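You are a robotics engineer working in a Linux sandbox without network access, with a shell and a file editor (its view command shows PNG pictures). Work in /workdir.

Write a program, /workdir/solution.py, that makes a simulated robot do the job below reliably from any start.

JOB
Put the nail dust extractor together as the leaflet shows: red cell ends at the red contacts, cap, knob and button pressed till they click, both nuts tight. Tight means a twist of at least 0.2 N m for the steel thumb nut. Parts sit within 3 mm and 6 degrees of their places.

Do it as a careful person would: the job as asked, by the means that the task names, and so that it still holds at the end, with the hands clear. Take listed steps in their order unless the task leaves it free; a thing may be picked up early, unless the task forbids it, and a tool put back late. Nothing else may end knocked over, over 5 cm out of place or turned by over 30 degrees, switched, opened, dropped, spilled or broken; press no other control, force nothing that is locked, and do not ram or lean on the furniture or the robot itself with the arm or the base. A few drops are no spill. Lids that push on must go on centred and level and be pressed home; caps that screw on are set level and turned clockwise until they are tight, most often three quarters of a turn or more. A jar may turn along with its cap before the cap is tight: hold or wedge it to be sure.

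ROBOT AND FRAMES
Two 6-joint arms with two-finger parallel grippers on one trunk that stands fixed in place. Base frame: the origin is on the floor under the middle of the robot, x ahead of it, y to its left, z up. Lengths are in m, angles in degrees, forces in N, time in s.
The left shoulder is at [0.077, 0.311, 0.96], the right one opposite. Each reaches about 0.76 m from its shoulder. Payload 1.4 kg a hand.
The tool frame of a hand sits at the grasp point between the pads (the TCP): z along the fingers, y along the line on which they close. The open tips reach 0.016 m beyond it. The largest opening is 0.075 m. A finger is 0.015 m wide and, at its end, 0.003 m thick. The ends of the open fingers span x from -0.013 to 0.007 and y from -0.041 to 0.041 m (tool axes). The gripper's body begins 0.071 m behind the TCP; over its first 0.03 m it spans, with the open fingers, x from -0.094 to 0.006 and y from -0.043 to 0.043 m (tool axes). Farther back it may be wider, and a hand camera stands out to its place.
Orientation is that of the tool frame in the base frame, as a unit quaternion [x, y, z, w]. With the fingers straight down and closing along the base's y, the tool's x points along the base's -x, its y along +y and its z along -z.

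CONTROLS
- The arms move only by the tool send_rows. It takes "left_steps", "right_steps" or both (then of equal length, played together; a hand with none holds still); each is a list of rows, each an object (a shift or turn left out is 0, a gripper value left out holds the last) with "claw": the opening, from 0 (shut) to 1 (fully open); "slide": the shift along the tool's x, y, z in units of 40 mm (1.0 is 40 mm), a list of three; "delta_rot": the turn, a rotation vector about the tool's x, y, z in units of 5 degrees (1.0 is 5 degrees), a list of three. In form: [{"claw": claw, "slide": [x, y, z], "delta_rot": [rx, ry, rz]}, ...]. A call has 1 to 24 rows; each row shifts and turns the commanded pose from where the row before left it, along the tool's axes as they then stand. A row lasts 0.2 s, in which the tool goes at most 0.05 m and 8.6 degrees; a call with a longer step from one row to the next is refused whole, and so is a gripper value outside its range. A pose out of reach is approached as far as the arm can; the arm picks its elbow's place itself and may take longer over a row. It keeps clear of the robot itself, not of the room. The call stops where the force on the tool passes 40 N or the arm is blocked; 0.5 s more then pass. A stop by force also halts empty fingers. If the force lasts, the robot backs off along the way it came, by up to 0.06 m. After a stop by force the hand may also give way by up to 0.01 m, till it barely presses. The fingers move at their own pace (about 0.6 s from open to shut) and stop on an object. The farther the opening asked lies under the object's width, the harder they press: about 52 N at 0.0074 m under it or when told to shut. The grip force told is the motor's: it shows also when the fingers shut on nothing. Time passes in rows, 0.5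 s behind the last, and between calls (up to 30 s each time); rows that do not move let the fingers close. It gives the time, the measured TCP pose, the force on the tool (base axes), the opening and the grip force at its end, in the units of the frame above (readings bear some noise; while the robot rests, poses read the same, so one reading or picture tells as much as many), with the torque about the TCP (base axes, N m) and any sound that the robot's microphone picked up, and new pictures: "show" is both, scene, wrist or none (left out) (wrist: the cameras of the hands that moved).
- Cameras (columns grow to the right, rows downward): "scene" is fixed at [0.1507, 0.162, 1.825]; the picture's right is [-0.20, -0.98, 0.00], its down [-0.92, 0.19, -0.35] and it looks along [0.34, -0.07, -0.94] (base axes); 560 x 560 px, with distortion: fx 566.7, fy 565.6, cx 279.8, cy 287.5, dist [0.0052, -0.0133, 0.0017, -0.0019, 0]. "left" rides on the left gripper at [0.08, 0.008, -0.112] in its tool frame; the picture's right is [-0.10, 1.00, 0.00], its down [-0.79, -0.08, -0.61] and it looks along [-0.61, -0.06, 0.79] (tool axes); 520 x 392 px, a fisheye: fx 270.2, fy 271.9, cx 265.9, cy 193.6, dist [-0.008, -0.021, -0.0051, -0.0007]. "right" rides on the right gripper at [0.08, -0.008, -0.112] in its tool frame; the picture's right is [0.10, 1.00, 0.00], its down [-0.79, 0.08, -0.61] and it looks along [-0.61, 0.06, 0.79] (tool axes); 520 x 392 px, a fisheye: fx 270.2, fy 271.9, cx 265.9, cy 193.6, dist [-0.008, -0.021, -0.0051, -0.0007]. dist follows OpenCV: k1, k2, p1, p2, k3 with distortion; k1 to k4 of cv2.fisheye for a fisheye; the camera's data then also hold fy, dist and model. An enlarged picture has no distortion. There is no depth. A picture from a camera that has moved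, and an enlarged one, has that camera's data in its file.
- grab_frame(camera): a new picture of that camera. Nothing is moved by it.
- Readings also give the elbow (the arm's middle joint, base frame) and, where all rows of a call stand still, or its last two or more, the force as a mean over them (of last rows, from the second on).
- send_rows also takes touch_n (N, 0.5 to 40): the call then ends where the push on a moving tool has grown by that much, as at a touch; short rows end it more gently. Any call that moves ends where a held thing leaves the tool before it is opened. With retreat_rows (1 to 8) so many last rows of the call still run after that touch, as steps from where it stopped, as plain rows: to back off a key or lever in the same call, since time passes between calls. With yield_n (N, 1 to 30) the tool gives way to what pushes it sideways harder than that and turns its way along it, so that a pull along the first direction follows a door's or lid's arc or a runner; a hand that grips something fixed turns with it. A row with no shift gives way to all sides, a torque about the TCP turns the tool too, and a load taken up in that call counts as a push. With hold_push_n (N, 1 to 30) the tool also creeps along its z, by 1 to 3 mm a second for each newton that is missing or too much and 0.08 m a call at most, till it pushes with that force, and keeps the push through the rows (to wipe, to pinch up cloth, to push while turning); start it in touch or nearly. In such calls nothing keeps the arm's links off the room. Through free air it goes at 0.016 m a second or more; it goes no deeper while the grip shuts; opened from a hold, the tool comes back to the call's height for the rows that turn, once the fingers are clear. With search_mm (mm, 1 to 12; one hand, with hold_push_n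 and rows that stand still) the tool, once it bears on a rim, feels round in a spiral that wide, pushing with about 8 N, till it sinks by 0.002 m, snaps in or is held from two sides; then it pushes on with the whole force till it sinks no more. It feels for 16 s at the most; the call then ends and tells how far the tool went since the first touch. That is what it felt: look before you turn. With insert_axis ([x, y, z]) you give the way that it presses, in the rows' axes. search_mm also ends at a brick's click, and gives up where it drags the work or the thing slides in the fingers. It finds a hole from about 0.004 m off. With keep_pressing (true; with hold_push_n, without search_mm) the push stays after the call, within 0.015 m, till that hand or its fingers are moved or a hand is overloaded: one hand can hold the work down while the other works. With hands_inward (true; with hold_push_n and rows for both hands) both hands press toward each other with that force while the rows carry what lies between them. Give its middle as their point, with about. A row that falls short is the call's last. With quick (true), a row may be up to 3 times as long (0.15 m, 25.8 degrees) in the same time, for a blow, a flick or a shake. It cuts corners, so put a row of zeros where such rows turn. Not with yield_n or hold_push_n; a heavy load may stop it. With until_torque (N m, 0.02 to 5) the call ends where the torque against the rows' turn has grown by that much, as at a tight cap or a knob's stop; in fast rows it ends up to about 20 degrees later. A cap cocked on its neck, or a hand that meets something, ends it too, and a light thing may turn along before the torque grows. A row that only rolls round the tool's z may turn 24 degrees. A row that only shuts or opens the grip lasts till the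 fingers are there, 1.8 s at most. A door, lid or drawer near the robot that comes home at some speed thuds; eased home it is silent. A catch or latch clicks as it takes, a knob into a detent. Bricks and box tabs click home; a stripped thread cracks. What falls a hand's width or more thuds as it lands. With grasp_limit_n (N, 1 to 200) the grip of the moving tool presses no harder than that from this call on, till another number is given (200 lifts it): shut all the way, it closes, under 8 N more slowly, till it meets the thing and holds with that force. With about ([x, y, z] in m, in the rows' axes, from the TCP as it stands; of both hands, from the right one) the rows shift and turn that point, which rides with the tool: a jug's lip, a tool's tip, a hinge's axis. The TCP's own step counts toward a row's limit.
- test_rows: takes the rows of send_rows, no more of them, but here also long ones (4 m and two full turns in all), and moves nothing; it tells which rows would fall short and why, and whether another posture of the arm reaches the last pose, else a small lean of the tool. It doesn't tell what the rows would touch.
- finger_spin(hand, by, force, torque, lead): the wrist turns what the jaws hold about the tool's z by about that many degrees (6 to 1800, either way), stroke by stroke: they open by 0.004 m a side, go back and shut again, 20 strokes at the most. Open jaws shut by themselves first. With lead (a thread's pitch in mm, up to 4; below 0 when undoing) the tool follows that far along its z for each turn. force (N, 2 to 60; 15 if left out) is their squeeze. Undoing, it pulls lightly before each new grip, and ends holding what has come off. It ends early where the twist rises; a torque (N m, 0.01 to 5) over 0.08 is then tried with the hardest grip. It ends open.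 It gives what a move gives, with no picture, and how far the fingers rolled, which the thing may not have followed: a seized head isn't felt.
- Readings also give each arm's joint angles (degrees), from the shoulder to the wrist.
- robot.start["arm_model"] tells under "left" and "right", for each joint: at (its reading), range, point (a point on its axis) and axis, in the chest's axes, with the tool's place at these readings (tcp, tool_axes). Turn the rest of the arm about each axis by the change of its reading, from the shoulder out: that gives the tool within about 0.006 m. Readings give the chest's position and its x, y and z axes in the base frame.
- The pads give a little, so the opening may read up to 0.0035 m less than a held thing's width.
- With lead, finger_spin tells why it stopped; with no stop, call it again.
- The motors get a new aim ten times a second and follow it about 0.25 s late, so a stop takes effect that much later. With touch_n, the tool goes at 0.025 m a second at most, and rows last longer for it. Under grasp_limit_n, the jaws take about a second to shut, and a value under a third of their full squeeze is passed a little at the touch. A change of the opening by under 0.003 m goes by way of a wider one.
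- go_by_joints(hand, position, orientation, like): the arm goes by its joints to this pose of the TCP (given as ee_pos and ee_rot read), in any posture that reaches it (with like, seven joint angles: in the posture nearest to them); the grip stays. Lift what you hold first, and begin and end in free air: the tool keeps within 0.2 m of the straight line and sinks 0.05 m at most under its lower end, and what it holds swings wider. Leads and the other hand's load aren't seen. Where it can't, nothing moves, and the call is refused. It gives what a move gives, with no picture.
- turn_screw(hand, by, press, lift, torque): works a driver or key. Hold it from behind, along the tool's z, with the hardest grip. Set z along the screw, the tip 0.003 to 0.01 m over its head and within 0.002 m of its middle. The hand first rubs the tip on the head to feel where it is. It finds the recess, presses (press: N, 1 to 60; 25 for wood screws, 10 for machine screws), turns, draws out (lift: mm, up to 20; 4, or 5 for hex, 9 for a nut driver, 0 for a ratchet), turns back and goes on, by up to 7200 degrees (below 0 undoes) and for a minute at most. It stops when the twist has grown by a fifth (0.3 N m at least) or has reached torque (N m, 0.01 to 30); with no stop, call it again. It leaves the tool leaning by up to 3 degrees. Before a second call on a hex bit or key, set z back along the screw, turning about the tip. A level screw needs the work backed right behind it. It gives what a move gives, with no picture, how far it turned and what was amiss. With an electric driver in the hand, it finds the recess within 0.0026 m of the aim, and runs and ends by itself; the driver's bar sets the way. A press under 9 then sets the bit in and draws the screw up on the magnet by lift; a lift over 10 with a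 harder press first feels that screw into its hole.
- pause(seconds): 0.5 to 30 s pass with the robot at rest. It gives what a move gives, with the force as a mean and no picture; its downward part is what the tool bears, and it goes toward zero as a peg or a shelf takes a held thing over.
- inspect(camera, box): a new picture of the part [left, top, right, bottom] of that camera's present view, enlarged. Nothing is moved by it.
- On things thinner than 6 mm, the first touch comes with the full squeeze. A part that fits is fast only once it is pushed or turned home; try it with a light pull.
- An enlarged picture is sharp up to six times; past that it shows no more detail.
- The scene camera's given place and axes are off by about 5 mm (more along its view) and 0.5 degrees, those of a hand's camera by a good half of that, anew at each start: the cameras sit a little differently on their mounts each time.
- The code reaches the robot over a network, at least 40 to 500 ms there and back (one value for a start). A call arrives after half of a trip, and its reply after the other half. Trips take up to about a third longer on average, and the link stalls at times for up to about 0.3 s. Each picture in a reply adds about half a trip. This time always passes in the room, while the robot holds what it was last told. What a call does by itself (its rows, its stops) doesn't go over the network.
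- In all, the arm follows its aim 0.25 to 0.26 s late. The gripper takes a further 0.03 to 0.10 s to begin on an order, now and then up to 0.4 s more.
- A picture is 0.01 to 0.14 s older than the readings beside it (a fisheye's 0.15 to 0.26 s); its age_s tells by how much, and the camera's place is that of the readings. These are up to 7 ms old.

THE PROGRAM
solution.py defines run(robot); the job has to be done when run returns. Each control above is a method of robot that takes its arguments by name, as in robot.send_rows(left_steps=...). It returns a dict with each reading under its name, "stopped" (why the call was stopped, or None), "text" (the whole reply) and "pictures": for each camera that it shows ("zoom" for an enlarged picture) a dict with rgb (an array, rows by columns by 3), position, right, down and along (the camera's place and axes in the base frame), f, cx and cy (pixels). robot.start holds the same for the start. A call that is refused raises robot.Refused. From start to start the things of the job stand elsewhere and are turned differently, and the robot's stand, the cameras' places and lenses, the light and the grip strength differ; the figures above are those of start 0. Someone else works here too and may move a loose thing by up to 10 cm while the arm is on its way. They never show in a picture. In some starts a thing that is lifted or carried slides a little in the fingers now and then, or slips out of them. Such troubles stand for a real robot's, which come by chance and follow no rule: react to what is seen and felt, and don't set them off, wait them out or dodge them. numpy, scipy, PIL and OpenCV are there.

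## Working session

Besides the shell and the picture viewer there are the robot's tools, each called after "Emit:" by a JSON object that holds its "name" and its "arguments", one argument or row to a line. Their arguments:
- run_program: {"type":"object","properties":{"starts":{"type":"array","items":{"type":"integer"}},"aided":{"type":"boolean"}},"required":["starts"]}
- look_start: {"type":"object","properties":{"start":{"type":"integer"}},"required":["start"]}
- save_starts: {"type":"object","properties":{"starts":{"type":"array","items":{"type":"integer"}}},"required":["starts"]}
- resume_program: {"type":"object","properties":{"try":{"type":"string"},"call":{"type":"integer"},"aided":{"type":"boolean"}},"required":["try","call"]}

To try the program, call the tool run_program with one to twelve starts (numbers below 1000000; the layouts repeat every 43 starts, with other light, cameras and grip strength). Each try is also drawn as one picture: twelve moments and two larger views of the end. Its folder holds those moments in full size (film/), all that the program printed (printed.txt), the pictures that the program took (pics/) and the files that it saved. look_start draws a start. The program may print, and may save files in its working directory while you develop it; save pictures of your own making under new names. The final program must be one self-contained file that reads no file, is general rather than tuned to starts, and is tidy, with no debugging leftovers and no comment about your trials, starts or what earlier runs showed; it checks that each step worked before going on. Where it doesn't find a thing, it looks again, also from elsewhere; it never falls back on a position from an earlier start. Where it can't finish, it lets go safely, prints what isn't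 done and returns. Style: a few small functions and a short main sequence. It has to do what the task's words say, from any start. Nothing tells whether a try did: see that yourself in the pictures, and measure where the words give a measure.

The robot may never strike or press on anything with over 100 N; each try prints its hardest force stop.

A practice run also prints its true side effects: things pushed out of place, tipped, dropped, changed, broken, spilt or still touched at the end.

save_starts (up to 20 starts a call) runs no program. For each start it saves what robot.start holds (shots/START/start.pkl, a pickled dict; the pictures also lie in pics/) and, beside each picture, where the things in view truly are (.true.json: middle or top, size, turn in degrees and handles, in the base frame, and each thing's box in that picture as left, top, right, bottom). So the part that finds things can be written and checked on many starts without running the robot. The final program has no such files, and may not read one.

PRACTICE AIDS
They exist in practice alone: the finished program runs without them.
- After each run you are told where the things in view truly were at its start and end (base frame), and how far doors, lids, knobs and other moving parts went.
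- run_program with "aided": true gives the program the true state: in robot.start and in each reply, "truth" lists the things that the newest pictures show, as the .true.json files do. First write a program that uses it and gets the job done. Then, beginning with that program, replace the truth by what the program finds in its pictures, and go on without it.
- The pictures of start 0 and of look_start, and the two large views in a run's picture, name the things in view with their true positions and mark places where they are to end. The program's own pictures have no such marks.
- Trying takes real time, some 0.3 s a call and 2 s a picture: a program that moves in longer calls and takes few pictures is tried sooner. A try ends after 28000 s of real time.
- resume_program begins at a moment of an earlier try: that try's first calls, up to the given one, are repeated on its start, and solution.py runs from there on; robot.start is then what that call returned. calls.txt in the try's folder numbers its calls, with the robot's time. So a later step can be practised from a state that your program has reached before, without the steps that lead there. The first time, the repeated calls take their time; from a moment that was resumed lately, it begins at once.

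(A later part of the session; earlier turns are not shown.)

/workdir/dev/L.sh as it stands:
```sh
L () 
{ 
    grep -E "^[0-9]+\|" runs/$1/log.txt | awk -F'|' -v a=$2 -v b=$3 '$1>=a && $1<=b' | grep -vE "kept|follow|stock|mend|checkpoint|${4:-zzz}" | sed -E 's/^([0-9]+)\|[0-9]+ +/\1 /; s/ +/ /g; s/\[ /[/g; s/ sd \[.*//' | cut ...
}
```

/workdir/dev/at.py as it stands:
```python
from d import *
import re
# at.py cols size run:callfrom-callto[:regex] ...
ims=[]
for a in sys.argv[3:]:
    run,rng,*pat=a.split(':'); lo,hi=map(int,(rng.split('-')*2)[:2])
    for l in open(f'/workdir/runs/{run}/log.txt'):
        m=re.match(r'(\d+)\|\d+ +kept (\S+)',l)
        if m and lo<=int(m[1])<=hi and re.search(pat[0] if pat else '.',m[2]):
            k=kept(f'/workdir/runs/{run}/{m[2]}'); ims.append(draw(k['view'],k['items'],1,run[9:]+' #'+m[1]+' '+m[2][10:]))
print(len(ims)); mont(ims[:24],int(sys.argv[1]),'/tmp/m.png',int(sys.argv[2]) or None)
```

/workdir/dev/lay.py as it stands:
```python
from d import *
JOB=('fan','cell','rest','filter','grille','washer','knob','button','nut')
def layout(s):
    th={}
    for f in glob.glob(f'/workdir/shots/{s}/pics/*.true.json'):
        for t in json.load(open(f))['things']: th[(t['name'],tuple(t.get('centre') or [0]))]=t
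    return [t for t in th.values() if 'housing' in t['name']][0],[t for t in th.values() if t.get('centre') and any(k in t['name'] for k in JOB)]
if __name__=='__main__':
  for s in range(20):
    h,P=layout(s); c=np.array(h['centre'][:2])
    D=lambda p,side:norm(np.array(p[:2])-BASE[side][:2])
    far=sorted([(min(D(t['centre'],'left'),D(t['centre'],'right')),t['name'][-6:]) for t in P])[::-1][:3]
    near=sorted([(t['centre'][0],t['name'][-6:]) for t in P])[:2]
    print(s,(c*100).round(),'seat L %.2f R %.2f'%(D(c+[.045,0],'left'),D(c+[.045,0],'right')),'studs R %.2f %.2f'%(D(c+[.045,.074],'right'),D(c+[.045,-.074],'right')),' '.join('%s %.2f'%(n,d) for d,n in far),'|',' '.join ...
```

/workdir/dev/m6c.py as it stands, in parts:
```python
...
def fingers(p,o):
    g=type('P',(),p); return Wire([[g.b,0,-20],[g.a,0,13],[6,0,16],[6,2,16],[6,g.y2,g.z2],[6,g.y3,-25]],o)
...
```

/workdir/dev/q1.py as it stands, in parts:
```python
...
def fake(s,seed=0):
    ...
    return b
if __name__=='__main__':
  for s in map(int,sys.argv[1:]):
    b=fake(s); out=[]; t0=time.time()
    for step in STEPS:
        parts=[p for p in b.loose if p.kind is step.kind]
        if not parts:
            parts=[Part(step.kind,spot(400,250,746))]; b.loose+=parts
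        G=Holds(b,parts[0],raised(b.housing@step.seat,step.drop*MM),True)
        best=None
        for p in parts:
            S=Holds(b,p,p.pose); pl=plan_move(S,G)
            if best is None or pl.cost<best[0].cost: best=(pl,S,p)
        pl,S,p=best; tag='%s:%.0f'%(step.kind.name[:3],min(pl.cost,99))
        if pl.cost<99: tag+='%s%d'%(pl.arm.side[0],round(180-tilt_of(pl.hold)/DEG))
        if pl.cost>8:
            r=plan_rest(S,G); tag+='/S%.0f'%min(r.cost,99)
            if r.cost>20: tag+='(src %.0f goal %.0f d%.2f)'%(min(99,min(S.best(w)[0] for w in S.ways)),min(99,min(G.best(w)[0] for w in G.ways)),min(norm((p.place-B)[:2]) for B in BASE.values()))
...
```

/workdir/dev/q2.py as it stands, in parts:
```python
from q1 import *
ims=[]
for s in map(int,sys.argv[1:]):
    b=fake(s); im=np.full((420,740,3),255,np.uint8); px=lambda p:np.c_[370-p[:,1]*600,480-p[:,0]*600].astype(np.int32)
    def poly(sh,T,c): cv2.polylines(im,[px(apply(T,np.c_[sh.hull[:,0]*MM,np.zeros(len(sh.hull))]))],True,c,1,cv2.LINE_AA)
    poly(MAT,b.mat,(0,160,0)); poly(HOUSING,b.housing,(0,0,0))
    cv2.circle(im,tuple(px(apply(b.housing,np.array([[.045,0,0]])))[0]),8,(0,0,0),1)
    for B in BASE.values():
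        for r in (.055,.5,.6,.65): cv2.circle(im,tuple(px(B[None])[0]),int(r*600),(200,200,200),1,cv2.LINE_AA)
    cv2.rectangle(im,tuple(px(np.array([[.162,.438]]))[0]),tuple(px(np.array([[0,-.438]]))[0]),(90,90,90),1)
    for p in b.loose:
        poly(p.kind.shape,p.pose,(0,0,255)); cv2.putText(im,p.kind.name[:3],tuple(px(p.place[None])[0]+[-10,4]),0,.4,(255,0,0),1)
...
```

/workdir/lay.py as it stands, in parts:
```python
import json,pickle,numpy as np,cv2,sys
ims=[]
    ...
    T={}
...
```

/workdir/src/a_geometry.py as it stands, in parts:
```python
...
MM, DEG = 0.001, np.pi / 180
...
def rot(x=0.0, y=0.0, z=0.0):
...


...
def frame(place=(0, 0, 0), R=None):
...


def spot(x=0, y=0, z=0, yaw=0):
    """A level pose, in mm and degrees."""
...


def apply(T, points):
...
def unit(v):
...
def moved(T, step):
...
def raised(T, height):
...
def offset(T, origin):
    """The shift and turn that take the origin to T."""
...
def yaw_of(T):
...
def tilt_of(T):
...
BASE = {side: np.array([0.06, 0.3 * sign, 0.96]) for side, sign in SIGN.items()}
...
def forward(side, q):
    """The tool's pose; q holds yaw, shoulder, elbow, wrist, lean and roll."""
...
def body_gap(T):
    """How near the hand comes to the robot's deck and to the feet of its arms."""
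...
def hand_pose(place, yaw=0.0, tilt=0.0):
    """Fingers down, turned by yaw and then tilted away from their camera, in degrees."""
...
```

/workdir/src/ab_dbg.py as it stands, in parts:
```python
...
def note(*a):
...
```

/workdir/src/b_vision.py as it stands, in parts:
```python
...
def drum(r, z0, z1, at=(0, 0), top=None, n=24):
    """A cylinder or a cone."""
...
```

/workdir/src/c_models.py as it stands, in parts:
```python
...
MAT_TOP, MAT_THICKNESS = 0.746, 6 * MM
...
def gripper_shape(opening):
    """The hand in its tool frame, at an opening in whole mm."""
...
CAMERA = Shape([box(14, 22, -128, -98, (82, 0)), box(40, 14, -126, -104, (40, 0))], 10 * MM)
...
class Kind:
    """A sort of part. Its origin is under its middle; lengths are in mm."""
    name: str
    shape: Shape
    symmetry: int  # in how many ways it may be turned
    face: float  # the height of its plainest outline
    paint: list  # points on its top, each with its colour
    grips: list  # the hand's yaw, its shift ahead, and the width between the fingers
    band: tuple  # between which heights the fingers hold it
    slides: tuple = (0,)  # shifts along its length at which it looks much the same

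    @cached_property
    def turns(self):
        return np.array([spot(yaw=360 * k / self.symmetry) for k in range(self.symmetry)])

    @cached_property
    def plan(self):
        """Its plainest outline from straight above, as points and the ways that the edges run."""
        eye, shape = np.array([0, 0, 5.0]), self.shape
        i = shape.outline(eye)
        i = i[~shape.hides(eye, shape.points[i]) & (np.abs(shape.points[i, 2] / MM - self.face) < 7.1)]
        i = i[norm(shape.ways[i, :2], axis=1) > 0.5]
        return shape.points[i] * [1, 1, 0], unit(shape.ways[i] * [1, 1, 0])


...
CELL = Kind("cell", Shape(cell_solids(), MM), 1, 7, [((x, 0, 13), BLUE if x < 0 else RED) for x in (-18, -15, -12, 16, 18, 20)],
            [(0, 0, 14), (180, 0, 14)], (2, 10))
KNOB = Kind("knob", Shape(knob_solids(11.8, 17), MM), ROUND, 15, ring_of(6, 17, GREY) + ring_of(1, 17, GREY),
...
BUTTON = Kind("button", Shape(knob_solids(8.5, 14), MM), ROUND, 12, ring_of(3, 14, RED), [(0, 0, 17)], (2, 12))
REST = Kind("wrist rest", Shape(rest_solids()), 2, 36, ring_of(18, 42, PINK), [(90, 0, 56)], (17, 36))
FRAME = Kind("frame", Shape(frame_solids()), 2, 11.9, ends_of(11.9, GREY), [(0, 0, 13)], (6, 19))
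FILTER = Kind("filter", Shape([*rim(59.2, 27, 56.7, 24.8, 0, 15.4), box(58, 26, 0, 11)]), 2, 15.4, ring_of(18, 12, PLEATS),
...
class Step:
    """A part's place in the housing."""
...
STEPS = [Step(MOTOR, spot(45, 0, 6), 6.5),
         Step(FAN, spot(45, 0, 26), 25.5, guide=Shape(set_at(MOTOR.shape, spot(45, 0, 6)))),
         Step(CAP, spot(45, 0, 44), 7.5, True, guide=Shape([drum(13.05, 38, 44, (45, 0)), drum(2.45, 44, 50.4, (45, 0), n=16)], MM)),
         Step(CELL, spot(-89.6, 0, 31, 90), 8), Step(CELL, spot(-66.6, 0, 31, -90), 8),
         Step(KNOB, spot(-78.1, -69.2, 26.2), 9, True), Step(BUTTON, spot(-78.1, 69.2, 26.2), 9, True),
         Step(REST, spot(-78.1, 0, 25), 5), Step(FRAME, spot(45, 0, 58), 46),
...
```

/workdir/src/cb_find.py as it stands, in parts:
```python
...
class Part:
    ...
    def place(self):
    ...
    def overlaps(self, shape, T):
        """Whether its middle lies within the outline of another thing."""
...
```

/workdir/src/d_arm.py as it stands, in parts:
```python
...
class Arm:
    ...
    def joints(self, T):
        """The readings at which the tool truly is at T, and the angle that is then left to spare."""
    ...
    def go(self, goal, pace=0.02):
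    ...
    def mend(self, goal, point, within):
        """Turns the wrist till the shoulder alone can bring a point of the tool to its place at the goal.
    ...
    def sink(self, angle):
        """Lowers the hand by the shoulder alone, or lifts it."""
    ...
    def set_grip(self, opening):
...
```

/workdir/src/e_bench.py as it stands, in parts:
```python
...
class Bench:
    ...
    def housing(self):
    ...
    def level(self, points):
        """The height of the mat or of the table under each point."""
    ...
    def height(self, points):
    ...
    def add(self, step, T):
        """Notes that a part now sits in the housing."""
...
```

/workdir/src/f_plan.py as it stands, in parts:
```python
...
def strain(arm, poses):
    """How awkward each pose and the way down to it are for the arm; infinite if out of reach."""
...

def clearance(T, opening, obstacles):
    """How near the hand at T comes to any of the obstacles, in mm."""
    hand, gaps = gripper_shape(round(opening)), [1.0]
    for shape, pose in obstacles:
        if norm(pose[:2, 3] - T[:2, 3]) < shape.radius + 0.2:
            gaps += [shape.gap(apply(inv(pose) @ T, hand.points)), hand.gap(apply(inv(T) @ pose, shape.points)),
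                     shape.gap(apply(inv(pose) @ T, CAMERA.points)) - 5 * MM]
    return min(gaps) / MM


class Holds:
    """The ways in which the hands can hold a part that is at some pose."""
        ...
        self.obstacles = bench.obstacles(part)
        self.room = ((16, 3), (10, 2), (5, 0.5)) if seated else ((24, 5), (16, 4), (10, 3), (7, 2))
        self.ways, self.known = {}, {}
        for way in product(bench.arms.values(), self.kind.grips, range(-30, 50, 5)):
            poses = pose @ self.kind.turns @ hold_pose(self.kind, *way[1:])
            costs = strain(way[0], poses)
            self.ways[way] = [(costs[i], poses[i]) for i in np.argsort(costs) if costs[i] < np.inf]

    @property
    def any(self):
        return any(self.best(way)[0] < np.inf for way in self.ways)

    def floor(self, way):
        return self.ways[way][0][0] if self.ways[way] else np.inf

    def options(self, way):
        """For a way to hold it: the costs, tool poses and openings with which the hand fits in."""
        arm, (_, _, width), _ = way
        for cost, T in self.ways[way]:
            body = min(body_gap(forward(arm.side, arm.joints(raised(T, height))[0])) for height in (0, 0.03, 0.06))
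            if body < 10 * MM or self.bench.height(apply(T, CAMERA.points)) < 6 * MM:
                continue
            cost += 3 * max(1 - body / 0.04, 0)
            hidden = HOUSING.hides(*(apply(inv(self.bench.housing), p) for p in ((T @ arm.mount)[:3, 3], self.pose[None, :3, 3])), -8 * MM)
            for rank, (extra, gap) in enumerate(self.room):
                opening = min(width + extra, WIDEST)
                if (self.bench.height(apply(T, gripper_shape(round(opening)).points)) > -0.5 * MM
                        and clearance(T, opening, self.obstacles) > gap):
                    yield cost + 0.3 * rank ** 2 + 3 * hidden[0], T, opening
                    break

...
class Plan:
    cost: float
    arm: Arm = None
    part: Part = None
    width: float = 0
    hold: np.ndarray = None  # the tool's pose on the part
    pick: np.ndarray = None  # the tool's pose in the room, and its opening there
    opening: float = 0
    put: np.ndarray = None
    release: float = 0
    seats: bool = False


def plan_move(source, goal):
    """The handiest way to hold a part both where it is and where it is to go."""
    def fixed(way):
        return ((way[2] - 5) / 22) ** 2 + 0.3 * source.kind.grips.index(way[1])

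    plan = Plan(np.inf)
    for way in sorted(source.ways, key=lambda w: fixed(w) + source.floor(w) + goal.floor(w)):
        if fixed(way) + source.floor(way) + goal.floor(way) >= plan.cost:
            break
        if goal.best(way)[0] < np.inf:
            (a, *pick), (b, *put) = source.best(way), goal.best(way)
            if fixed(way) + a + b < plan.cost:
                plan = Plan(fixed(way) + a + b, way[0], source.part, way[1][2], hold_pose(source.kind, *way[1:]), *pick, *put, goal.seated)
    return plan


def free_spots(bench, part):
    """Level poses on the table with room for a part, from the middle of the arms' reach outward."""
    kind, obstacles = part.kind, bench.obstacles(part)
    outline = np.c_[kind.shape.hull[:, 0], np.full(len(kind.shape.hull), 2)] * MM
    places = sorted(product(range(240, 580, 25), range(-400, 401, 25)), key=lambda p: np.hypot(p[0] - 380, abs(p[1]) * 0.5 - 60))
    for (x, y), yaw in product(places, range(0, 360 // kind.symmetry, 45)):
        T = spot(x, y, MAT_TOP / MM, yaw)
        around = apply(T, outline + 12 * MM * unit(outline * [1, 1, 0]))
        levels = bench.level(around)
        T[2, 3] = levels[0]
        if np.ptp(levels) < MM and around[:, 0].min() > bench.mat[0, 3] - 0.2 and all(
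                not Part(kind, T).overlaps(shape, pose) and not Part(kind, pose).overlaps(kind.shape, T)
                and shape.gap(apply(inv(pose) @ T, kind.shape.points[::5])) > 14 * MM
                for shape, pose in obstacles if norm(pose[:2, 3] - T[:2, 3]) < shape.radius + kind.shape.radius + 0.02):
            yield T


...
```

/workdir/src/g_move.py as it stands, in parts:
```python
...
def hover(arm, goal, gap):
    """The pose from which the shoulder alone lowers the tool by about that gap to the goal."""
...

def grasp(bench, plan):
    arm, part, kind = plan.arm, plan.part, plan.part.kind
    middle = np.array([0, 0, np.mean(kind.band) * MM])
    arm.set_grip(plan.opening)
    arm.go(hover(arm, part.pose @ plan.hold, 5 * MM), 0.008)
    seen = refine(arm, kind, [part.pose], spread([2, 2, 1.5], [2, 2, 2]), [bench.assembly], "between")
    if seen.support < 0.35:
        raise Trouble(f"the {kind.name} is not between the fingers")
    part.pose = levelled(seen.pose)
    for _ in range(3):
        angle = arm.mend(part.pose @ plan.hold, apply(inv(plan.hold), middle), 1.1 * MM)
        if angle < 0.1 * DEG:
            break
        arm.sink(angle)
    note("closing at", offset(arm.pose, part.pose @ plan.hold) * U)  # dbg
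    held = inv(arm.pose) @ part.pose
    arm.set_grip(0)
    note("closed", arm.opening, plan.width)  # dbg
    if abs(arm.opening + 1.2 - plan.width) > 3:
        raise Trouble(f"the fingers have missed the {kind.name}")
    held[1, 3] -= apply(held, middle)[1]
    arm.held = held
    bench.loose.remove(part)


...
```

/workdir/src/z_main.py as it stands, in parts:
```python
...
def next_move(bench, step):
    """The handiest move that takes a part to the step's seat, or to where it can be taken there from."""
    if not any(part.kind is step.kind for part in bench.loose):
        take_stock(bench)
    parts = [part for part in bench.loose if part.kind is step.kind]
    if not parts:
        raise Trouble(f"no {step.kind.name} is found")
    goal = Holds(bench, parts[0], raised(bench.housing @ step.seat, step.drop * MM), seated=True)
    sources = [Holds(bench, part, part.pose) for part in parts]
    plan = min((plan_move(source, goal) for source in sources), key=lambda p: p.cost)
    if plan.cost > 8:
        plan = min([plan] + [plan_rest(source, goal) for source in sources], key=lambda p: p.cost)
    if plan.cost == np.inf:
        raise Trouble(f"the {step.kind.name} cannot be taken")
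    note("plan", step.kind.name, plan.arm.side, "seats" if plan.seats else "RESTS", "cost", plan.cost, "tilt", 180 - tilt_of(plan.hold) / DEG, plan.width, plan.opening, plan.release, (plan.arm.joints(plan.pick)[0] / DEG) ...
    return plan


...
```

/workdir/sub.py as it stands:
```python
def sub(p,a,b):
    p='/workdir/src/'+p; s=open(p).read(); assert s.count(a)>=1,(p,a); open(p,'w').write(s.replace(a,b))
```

```bash
cd /workdir && python - <<'E'
from sub import sub
sub('c_models.py',"[(0, 0, 14), (180, 0, 14)], (2, 10))","[(0, 0, 14), (180, 0, 14), (90, 0, 49), (-90, 0, 49)], (2, 10))")
sub('c_models.py',"[(90, 0, 56)], (17, 36))","[(90, shift, 56) for shift in (0, -20, 20)], (17, 36))")
sub('c_models.py',"[(0, 0, 13)], (6, 19))","[(0, shift, 13) for shift in (0, -20)], (6, 19))")
s=open('src/f_plan.py').read()
s=s.replace("    seats: bool = False\n",'    action: str = "rest"\n')
s=s.replace("*pick, *put, goal.seated)",'*pick, *put,\n                            "seat" if goal.seated else "rest")')
s=s.replace('''            body = min(body_gap(forward(arm.side, arm.joints(raised(T, height))[0])) for height in (0, 0.03, 0.06))
            if body < 10 * MM or self.bench.height(apply(T, CAMERA.points)) < 6 * MM:
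                continue
            cost += 3 * max(1 - body / 0.04, 0)
''','''            cost += crowding(self.bench, arm, T)
            if cost == np.inf:
                continue
''')
s=s.replace('''def clearance(''','''def crowding(bench, arm, T):
    """Grows as the hand comes near the robot's body; infinite if it meets that, or its camera the table."""
    gap = min(body_gap(forward(arm.side, arm.joints(raised(T, height))[0])) for height in (0, 0.03, 0.06))
    return 3 * max(1 - gap / 0.04, 0) if gap > 10 * MM and bench.height(apply(T, CAMERA.points)) > 6 * MM else np.inf


def clearance(''')
s=s.replace('''    @property
    def any(self):
        return any(self.best(way)[0] < np.inf for way in self.ways)
''','''    @cached_property
    def least(self):
        """The cost of the handiest way."""
        cost = np.inf
        for way in sorted(self.ways, key=self.floor):
            cost = min(cost, self.best(way)[0]) if self.floor(way) + 0.5 < cost else cost
        return cost
''')
a=s.index('def free_spots(')
s=s[:a]+'''def room_round(bench, part, T):
    """How far a part at T keeps from the other things and from the table's edge."""
    kind = part.kind
    gaps = [apply(T, kind.shape.points)[:, 0].min() - (bench.mat[0, 3] - 0.21)]
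    for shape, pose in bench.obstacles(part):
        if norm(pose[:2, 3] - T[:2, 3]) < shape.radius + kind.shape.radius + 0.03:
            inside = Part(kind, T).overlaps(shape, pose) or Part(kind, pose).overlaps(kind.shape, T)
            gaps.append(-1 if inside else min(shape.gap(apply(inv(pose) @ T, kind.shape.points[::4])),
                                              kind.shape.gap(apply(inv(T) @ pose, shape.points[::2]))))
    return min(gaps)


def free_spots(bench, part):
    """Level poses on the table with room for a part, from the middle of the arms' reach outward."""
    kind, taken = part.kind, np.empty((0, 3))
    places = sorted(product(range(240, 600, 20), range(-440, 441, 20)), key=lambda p: np.hypot(p[0] - 380, abs(p[1]) * 0.5 - 60))
    for (x, y), yaw in product(places, range(0, 360 // kind.symmetry, 30)):
        if np.any(norm((taken - [x, y, yaw]) / [50, 50, 1], axis=1) < 1):
            continue
        T = spot(x, y, MAT_TOP / MM, yaw)
        middle, whole = (bench.level(apply(T, drum(r, 0, 1, n=8)[0])) for r in (25, kind.shape.radius / MM + 12))
        T[2, 3] = middle.min()
        if middle.min() == whole.max() and room_round(bench, part, T) > 12 * MM:
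            taken = np.vstack([taken, [x, y, yaw]])
            yield T


def plan_rest(source, goal):
    """A move to a place on the table from which the part can be taken to its goal."""
    best = Plan(np.inf)
    for count, T in enumerate(free_spots(source.bench, source.part) if source.least + goal.least < np.inf else []):
        middle = Holds(source.bench, source.part, T)
        plan = plan_move(source, middle)
        if plan.cost < best.cost:
            plan.cost += 1.5 * plan_move(middle, goal).cost + 2
            best = min(best, plan, key=lambda p: p.cost)
        if best.cost < count / 4 + 5 or count > 250:
            break
    return best


def shoved(part, point, way, distance):
    """The poses through which a part slides when a point of it is pushed along the table."""
    poses, local, drag = [part.pose], apply(inv(part.pose), point), (0.6 * part.kind.shape.radius) ** 2
    for _ in range(5):
        lever = (apply(poses[-1], local) - poses[-1][:3, 3]) * [1, 1, 0]
        shift = (drag * way + lever * (lever @ way)) / (drag + lever @ lever) * distance / 5
        poses.append(moved(poses[-1], np.r_[shift, np.cross(lever, shift) / drag]))
    return poses


def shove_hand(bench, part, point, way, distance):
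    """The handiest plan to push a point of a part with the shut fingers."""
    options, hand, obstacles = [], gripper_shape(0), bench.obstacles(part)
    floor = bench.level(point + np.outer([-0.02, 0, distance], way)).max() + 3 * MM
    for arm, yaw, lean in product(bench.arms.values(), range(0, 360, 30), range(-30, 46, 10)):
        R = rot(*unit(np.cross(point - BASE[arm.side], [0, 0, 1])) * lean * DEG) @ hand_pose(point, yaw)[:3, :3]
        T = frame(np.r_[point[:2], floor - (hand.points @ R[2]).min()], R)
        T[:2, 3] -= R[:2, 2] * 14 * MM
        options.append((strain(arm, np.array([frame(way * s) @ T for s in (-0.02, distance)])).sum() + (lean / 25) ** 2, arm, T))
    for cost, arm, T in sorted(options, key=lambda option: option[0])[:40]:
        starts = (frame(-way * back * MM) @ T for back in (10, 14, 19, 25))
        start = next((S for S in starts if clearance(S, 0, [(part.kind.shape, part.pose)]) > 3.5), None)
        if cost < np.inf and start is not None:
            end = frame(way * distance) @ T
            cost += crowding(bench, arm, start) + crowding(bench, arm, end)
            if cost < np.inf and all(clearance(S, 0, obstacles) > 3 for S in (start, (start + end) / 2, end)):
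                return Plan(cost, arm, part, 0, inv(part.pose) @ start, start, 0, end, 0, "shove")
    return Plan(np.inf)


def plan_shove(bench, part):
    """A push that brings a part to where it can be taken, or at least nearer the middle of an arm's reach."""
    hull, options = part.kind.shape.hull[:, 0] * MM, []
    room = min(room_round(bench, part, part.pose) - MM, 5 * MM)
    for heading, share in product(np.arange(12) * 30 * DEG, (0, 0.6, -0.6) if part.kind.shape.radius > 0.02 else (0,)):
        R = rot(z=heading)
        line = np.linspace([-0.13, 0, 0], [0, 0, 0], 131) + [0, share * (hull @ R[:2, 1]).max(), 0]
        entry = next(p for p in line @ R.T if p @ R[:, 0] > -MM or cv2.pointPolygonTest(part.kind.shape.hull, p[:2] / MM, False) >= 0)
        point, way = apply(part.pose, entry), unit(part.pose[:3, :3] @ R[:, 0] * [1, 1, 0])
        path = shoved(part, point, way, 0.05)
        steps = [bench.level(apply(T, np.c_[hull, hull[:, 0] * 0])).max() for T in path]
        if max(steps) == steps[0] and all(room_round(bench, part, T) > room for T in path[1:]):
            remote = min(abs(norm((path[-1][:3, 3] - base)[:2]) - 0.38) for base in BASE.values())
            options.append((min(Holds(bench, part, path[-1]).least, 6) + 30 * remote, point, way, path[-1]))
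    best = Plan(np.inf)
    for cost, point, way, end in sorted(options, key=lambda option: option[0]):
        if cost < best.cost:
            plan = shove_hand(bench, part, point, way, 0.05)
            plan.cost, plan.end = cost + plan.cost / 3, end
            best = min(best, plan, key=lambda p: p.cost)
    return best
'''
s=s.replace('    action: str = "rest"\n','    action: str = "rest"\n    end: np.ndarray = None  # where a shove should leave the part\n')
open('src/f_plan.py','w').write(s)

s=open('src/z_main.py').read()
s=s.replace('''    if plan.cost > 8:
        plan = min([plan] + [plan_rest(source, goal) for source in sources], key=lambda p: p.cost)
    if plan.cost == np.inf:
''','''    if plan.cost > 7:
        plan = min([plan] + [plan_rest(source, goal) for source in sources], key=lambda p: p.cost)
    if plan.cost > 16:
        plan = min([plan] + [plan_shove(bench, part) for part in parts], key=lambda p: p.cost)
    if plan.cost == np.inf:
''')
s=s.replace('"seats" if plan.seats else "RESTS"','plan.action')
s=s.replace('''    grasp(bench, plan)
    if not plan.seats:
''','''    if plan.action == "shove":
        return shove(plan)
    grasp(bench, plan)
    if plan.action == "rest":
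''')
open('src/z_main.py','w').write(s)
sub('g_move.py','''def grasp(bench, plan):''','''def settle(arm, goal, point):
    """Lowers the hand from just over a goal till a point of it is in its place."""
    for _ in range(3):
        angle = arm.mend(goal, point, 1.1 * MM)
        if angle < 0.1 * DEG:
            break
        arm.sink(angle)
    note("settled", offset(arm.pose, goal) * U)  # dbg


def shove(plan):
    arm, start = plan.arm, plan.part.pose @ plan.hold
    arm.set_grip(0)
    arm.go(hover(arm, start, 5 * MM), 0.008)
    settle(arm, start, np.array([0, 0, 0.014]))
    plan.part.pose = plan.end
    arm.go(start @ inv(plan.pick) @ plan.put, 0.005)
    arm.go(frame(unit((plan.pick - plan.put)[:3, 3]) * 0.008 + [0, 0, 0.03]) @ arm.pose, 0.008)


def grasp(bench, plan):''')
sub('g_move.py','''    for _ in range(3):
        angle = arm.mend(part.pose @ plan.hold, apply(inv(plan.hold), middle), 1.1 * MM)
        if angle < 0.1 * DEG:
            break
        arm.sink(angle)
    note("closing at", offset(arm.pose, part.pose @ plan.hold) * U)  # dbg
''','''    settle(arm, part.pose @ plan.hold, apply(inv(plan.hold), middle))
''')
s=open('dev/q1.py').read()
a=s.index("if __name__")
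s=s[:a]+'''if __name__=='__main__':
  for s in map(int,sys.argv[1:]):
    b=fake(s); out=[]; t0=time.process_time()
    for step in STEPS:
        if not any(p.kind is step.kind for p in b.loose): b.loose.append(Part(step.kind,next(free_spots(b,Part(step.kind,np.eye(4))))))
        tag=''; t1=time.process_time()
        for k in range(6):
            try: pl=next_move(b,step)
            except Trouble: tag+=' FAIL'; b.loose.remove([p for p in b.loose if p.kind is step.kind][0]); break
            tag+=' %s%.0f%s%d'%(pl.action[:2],pl.cost,pl.arm.side[0],round(180-tilt_of(pl.pick)/DEG))
            if pl.action=='seat': b.loose.remove(pl.part); break
            pl.part.pose=pl.end if pl.action=='shove' else pl.put@inv(pl.hold)
        if k or pl.cost>4 or 'FAIL' in tag: out.append('%s:%s(%.0fs)'%(step.kind.name[:3],tag,time.process_time()-t1))
        b.add(step,step.seat)
    print(s,'%.0fs'%(time.process_time()-t0),' | '.join(out),flush=True)
'''
open('dev/q1.py','w').write(s)
E
python build.py; cd dev; (timeout 570 python q1.py 0 2 3 4 5 7 8 1 6 9 > /tmp/a.txt 2>&1 &) ; timeout 570 python q1.py 10 12 16 17 18 11 13 14 15 19 > /tmp/b.txt 2>&1; sleep 5; cat /tmp/a.txt /tmp/b.txt | tail -30
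```

```text
1664 lines
0 23s fil: se5r45(0s) | fil: sh7l40 se5l40(2s) | gri: se8r45(12s)
2 35s cel: FAIL(14s)
3 107s mot: se6l40(0s) | cel: sh9r10 sh9r10 sh1r10 se2r0(91s) | fra: se4l40(0s) | fil: sh7r40 se1r25(3s)
4 74s cel: re4r0 se1r5(20s) | cel: re10r15 se2l5(26s) | was: se6l35(7s)
5 32s gri: re8r20 se3r35(10s) | was: FAIL(10s)
7 13s 
8 18s fil: sh5l30 se2l20(2s)
1 15s 
6 16s 
9 26s 
10 29s 
12 58s cel: re7r5 se2l25(11s) | cel: se5l35(1s) | fil: re6r25 se1l25(2s) | fil: sh17l40 sh17l40 sh17l40 sh17l40 sh18l40 sh17l40(31s) | gri: re8r35 se3l40(7s)
16 338s cel: re8r5 se1l5(16s) | was: re10l20 se1r15(264s)
17 151s cel: sh0r0 sh0r0 sh0r0 sh0r0 sh0r0 sh0r0(72s) | cel: sh0r0 sh0r10 sh0r0 sh0r10 sh0r0 sh0r10(58s) | wri: FAIL(6s) | fil: se7r45(0s)
18 46s cel: re7l20 se1l5(12s) | fil: se4l35(0s)
11 26s 
13 35s 
14 13s 
15 10s 
19 24s 
```

```bash
cd /workdir
cd dev; cat > q3.py <<'E'
from q1 import *
def upto(s,kind):
    b=fake(s)
    for step in STEPS:
        if step.kind is kind: return b,step
        b.loose.remove([p for p in b.loose if p.kind is step.kind][0]); b.add(step,step.seat)
if __name__=='__main__':
    b,st=upto(17,CELL); print(b.housing[:3,3],yaw_of(b.housing)/DEG)
    for st in STEPS[3:8]:
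        p=[p for p in b.loose if p.kind is st.kind][0]; G=Holds(b,p,b.housing@st.seat,True)
        print(st.kind.name,(b.housing@st.seat)[:2,3],G.least,[(w[0].side[0],w[1][0],w[2],round(G.floor(w),1)) for w in sorted(G.ways,key=G.floor) if G.floor(w)<99][:8])
    b,st=upto(2,CELL)
    for p in b.loose:
        if p.kind is CELL: G=Holds(b,p,p.pose); print(p.place,yaw_of(p.pose)/DEG,G.least, b.mat[:2,3])
E
python q3.py; python q2.py 17 2 16 15
```

```text
[0.53 0.03 0.75] 175.0
cell [0.61 0.02] inf [('l', 90, 45, np.float64(0.2)), ('l', 90, 40, np.float64(0.2)), ('r', 90, 45, np.float64(2.1)), ('l', 90, 35, np.float64(2.6))]
cell [0.59 0.02] inf [('l', -90, 35, np.float64(0.2)), ('l', -90, 40, np.float64(0.2)), ('l', -90, 45, np.float64(0.2)), ('r', -90, 45, np.float64(0.6)), ('r', -90, 40, np.float64(2.0)), ('l', -90, 30, np.float64(2.4))]
knob [0.61 0.09] 0.035421332636919815 [('l', 0, 35, np.float64(0.0)), ('l', 0, 40, np.float64(0.0)), ('l', 0, 45, np.float64(0.0)), ('l', 0, 30, np.float64(0.0)), ('l', 0, 25, np.float64(2.9)), ('l', 0, -30, np.float64(4.5))]
button [ 0.6  -0.05] 0.002198972292016696 [('l', 0, 45, np.float64(0.0)), ('r', 0, 45, np.float64(0.0)), ('r', 0, 40, np.float64(0.0)), ('r', 0, 35, np.float64(0.0)), ('r', 0, 30, np.float64(0.2)), ('l', 0, 40, np.float64(0.5))]
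wrist rest [0.6  0.02] inf []
[ 0.35 -0.14  0.75] -90.0 0.031512311073236855 [0.41 0.08]
[ 0.2  -0.15  0.74] -116.00000000000001 inf [0.41 0.08]
```

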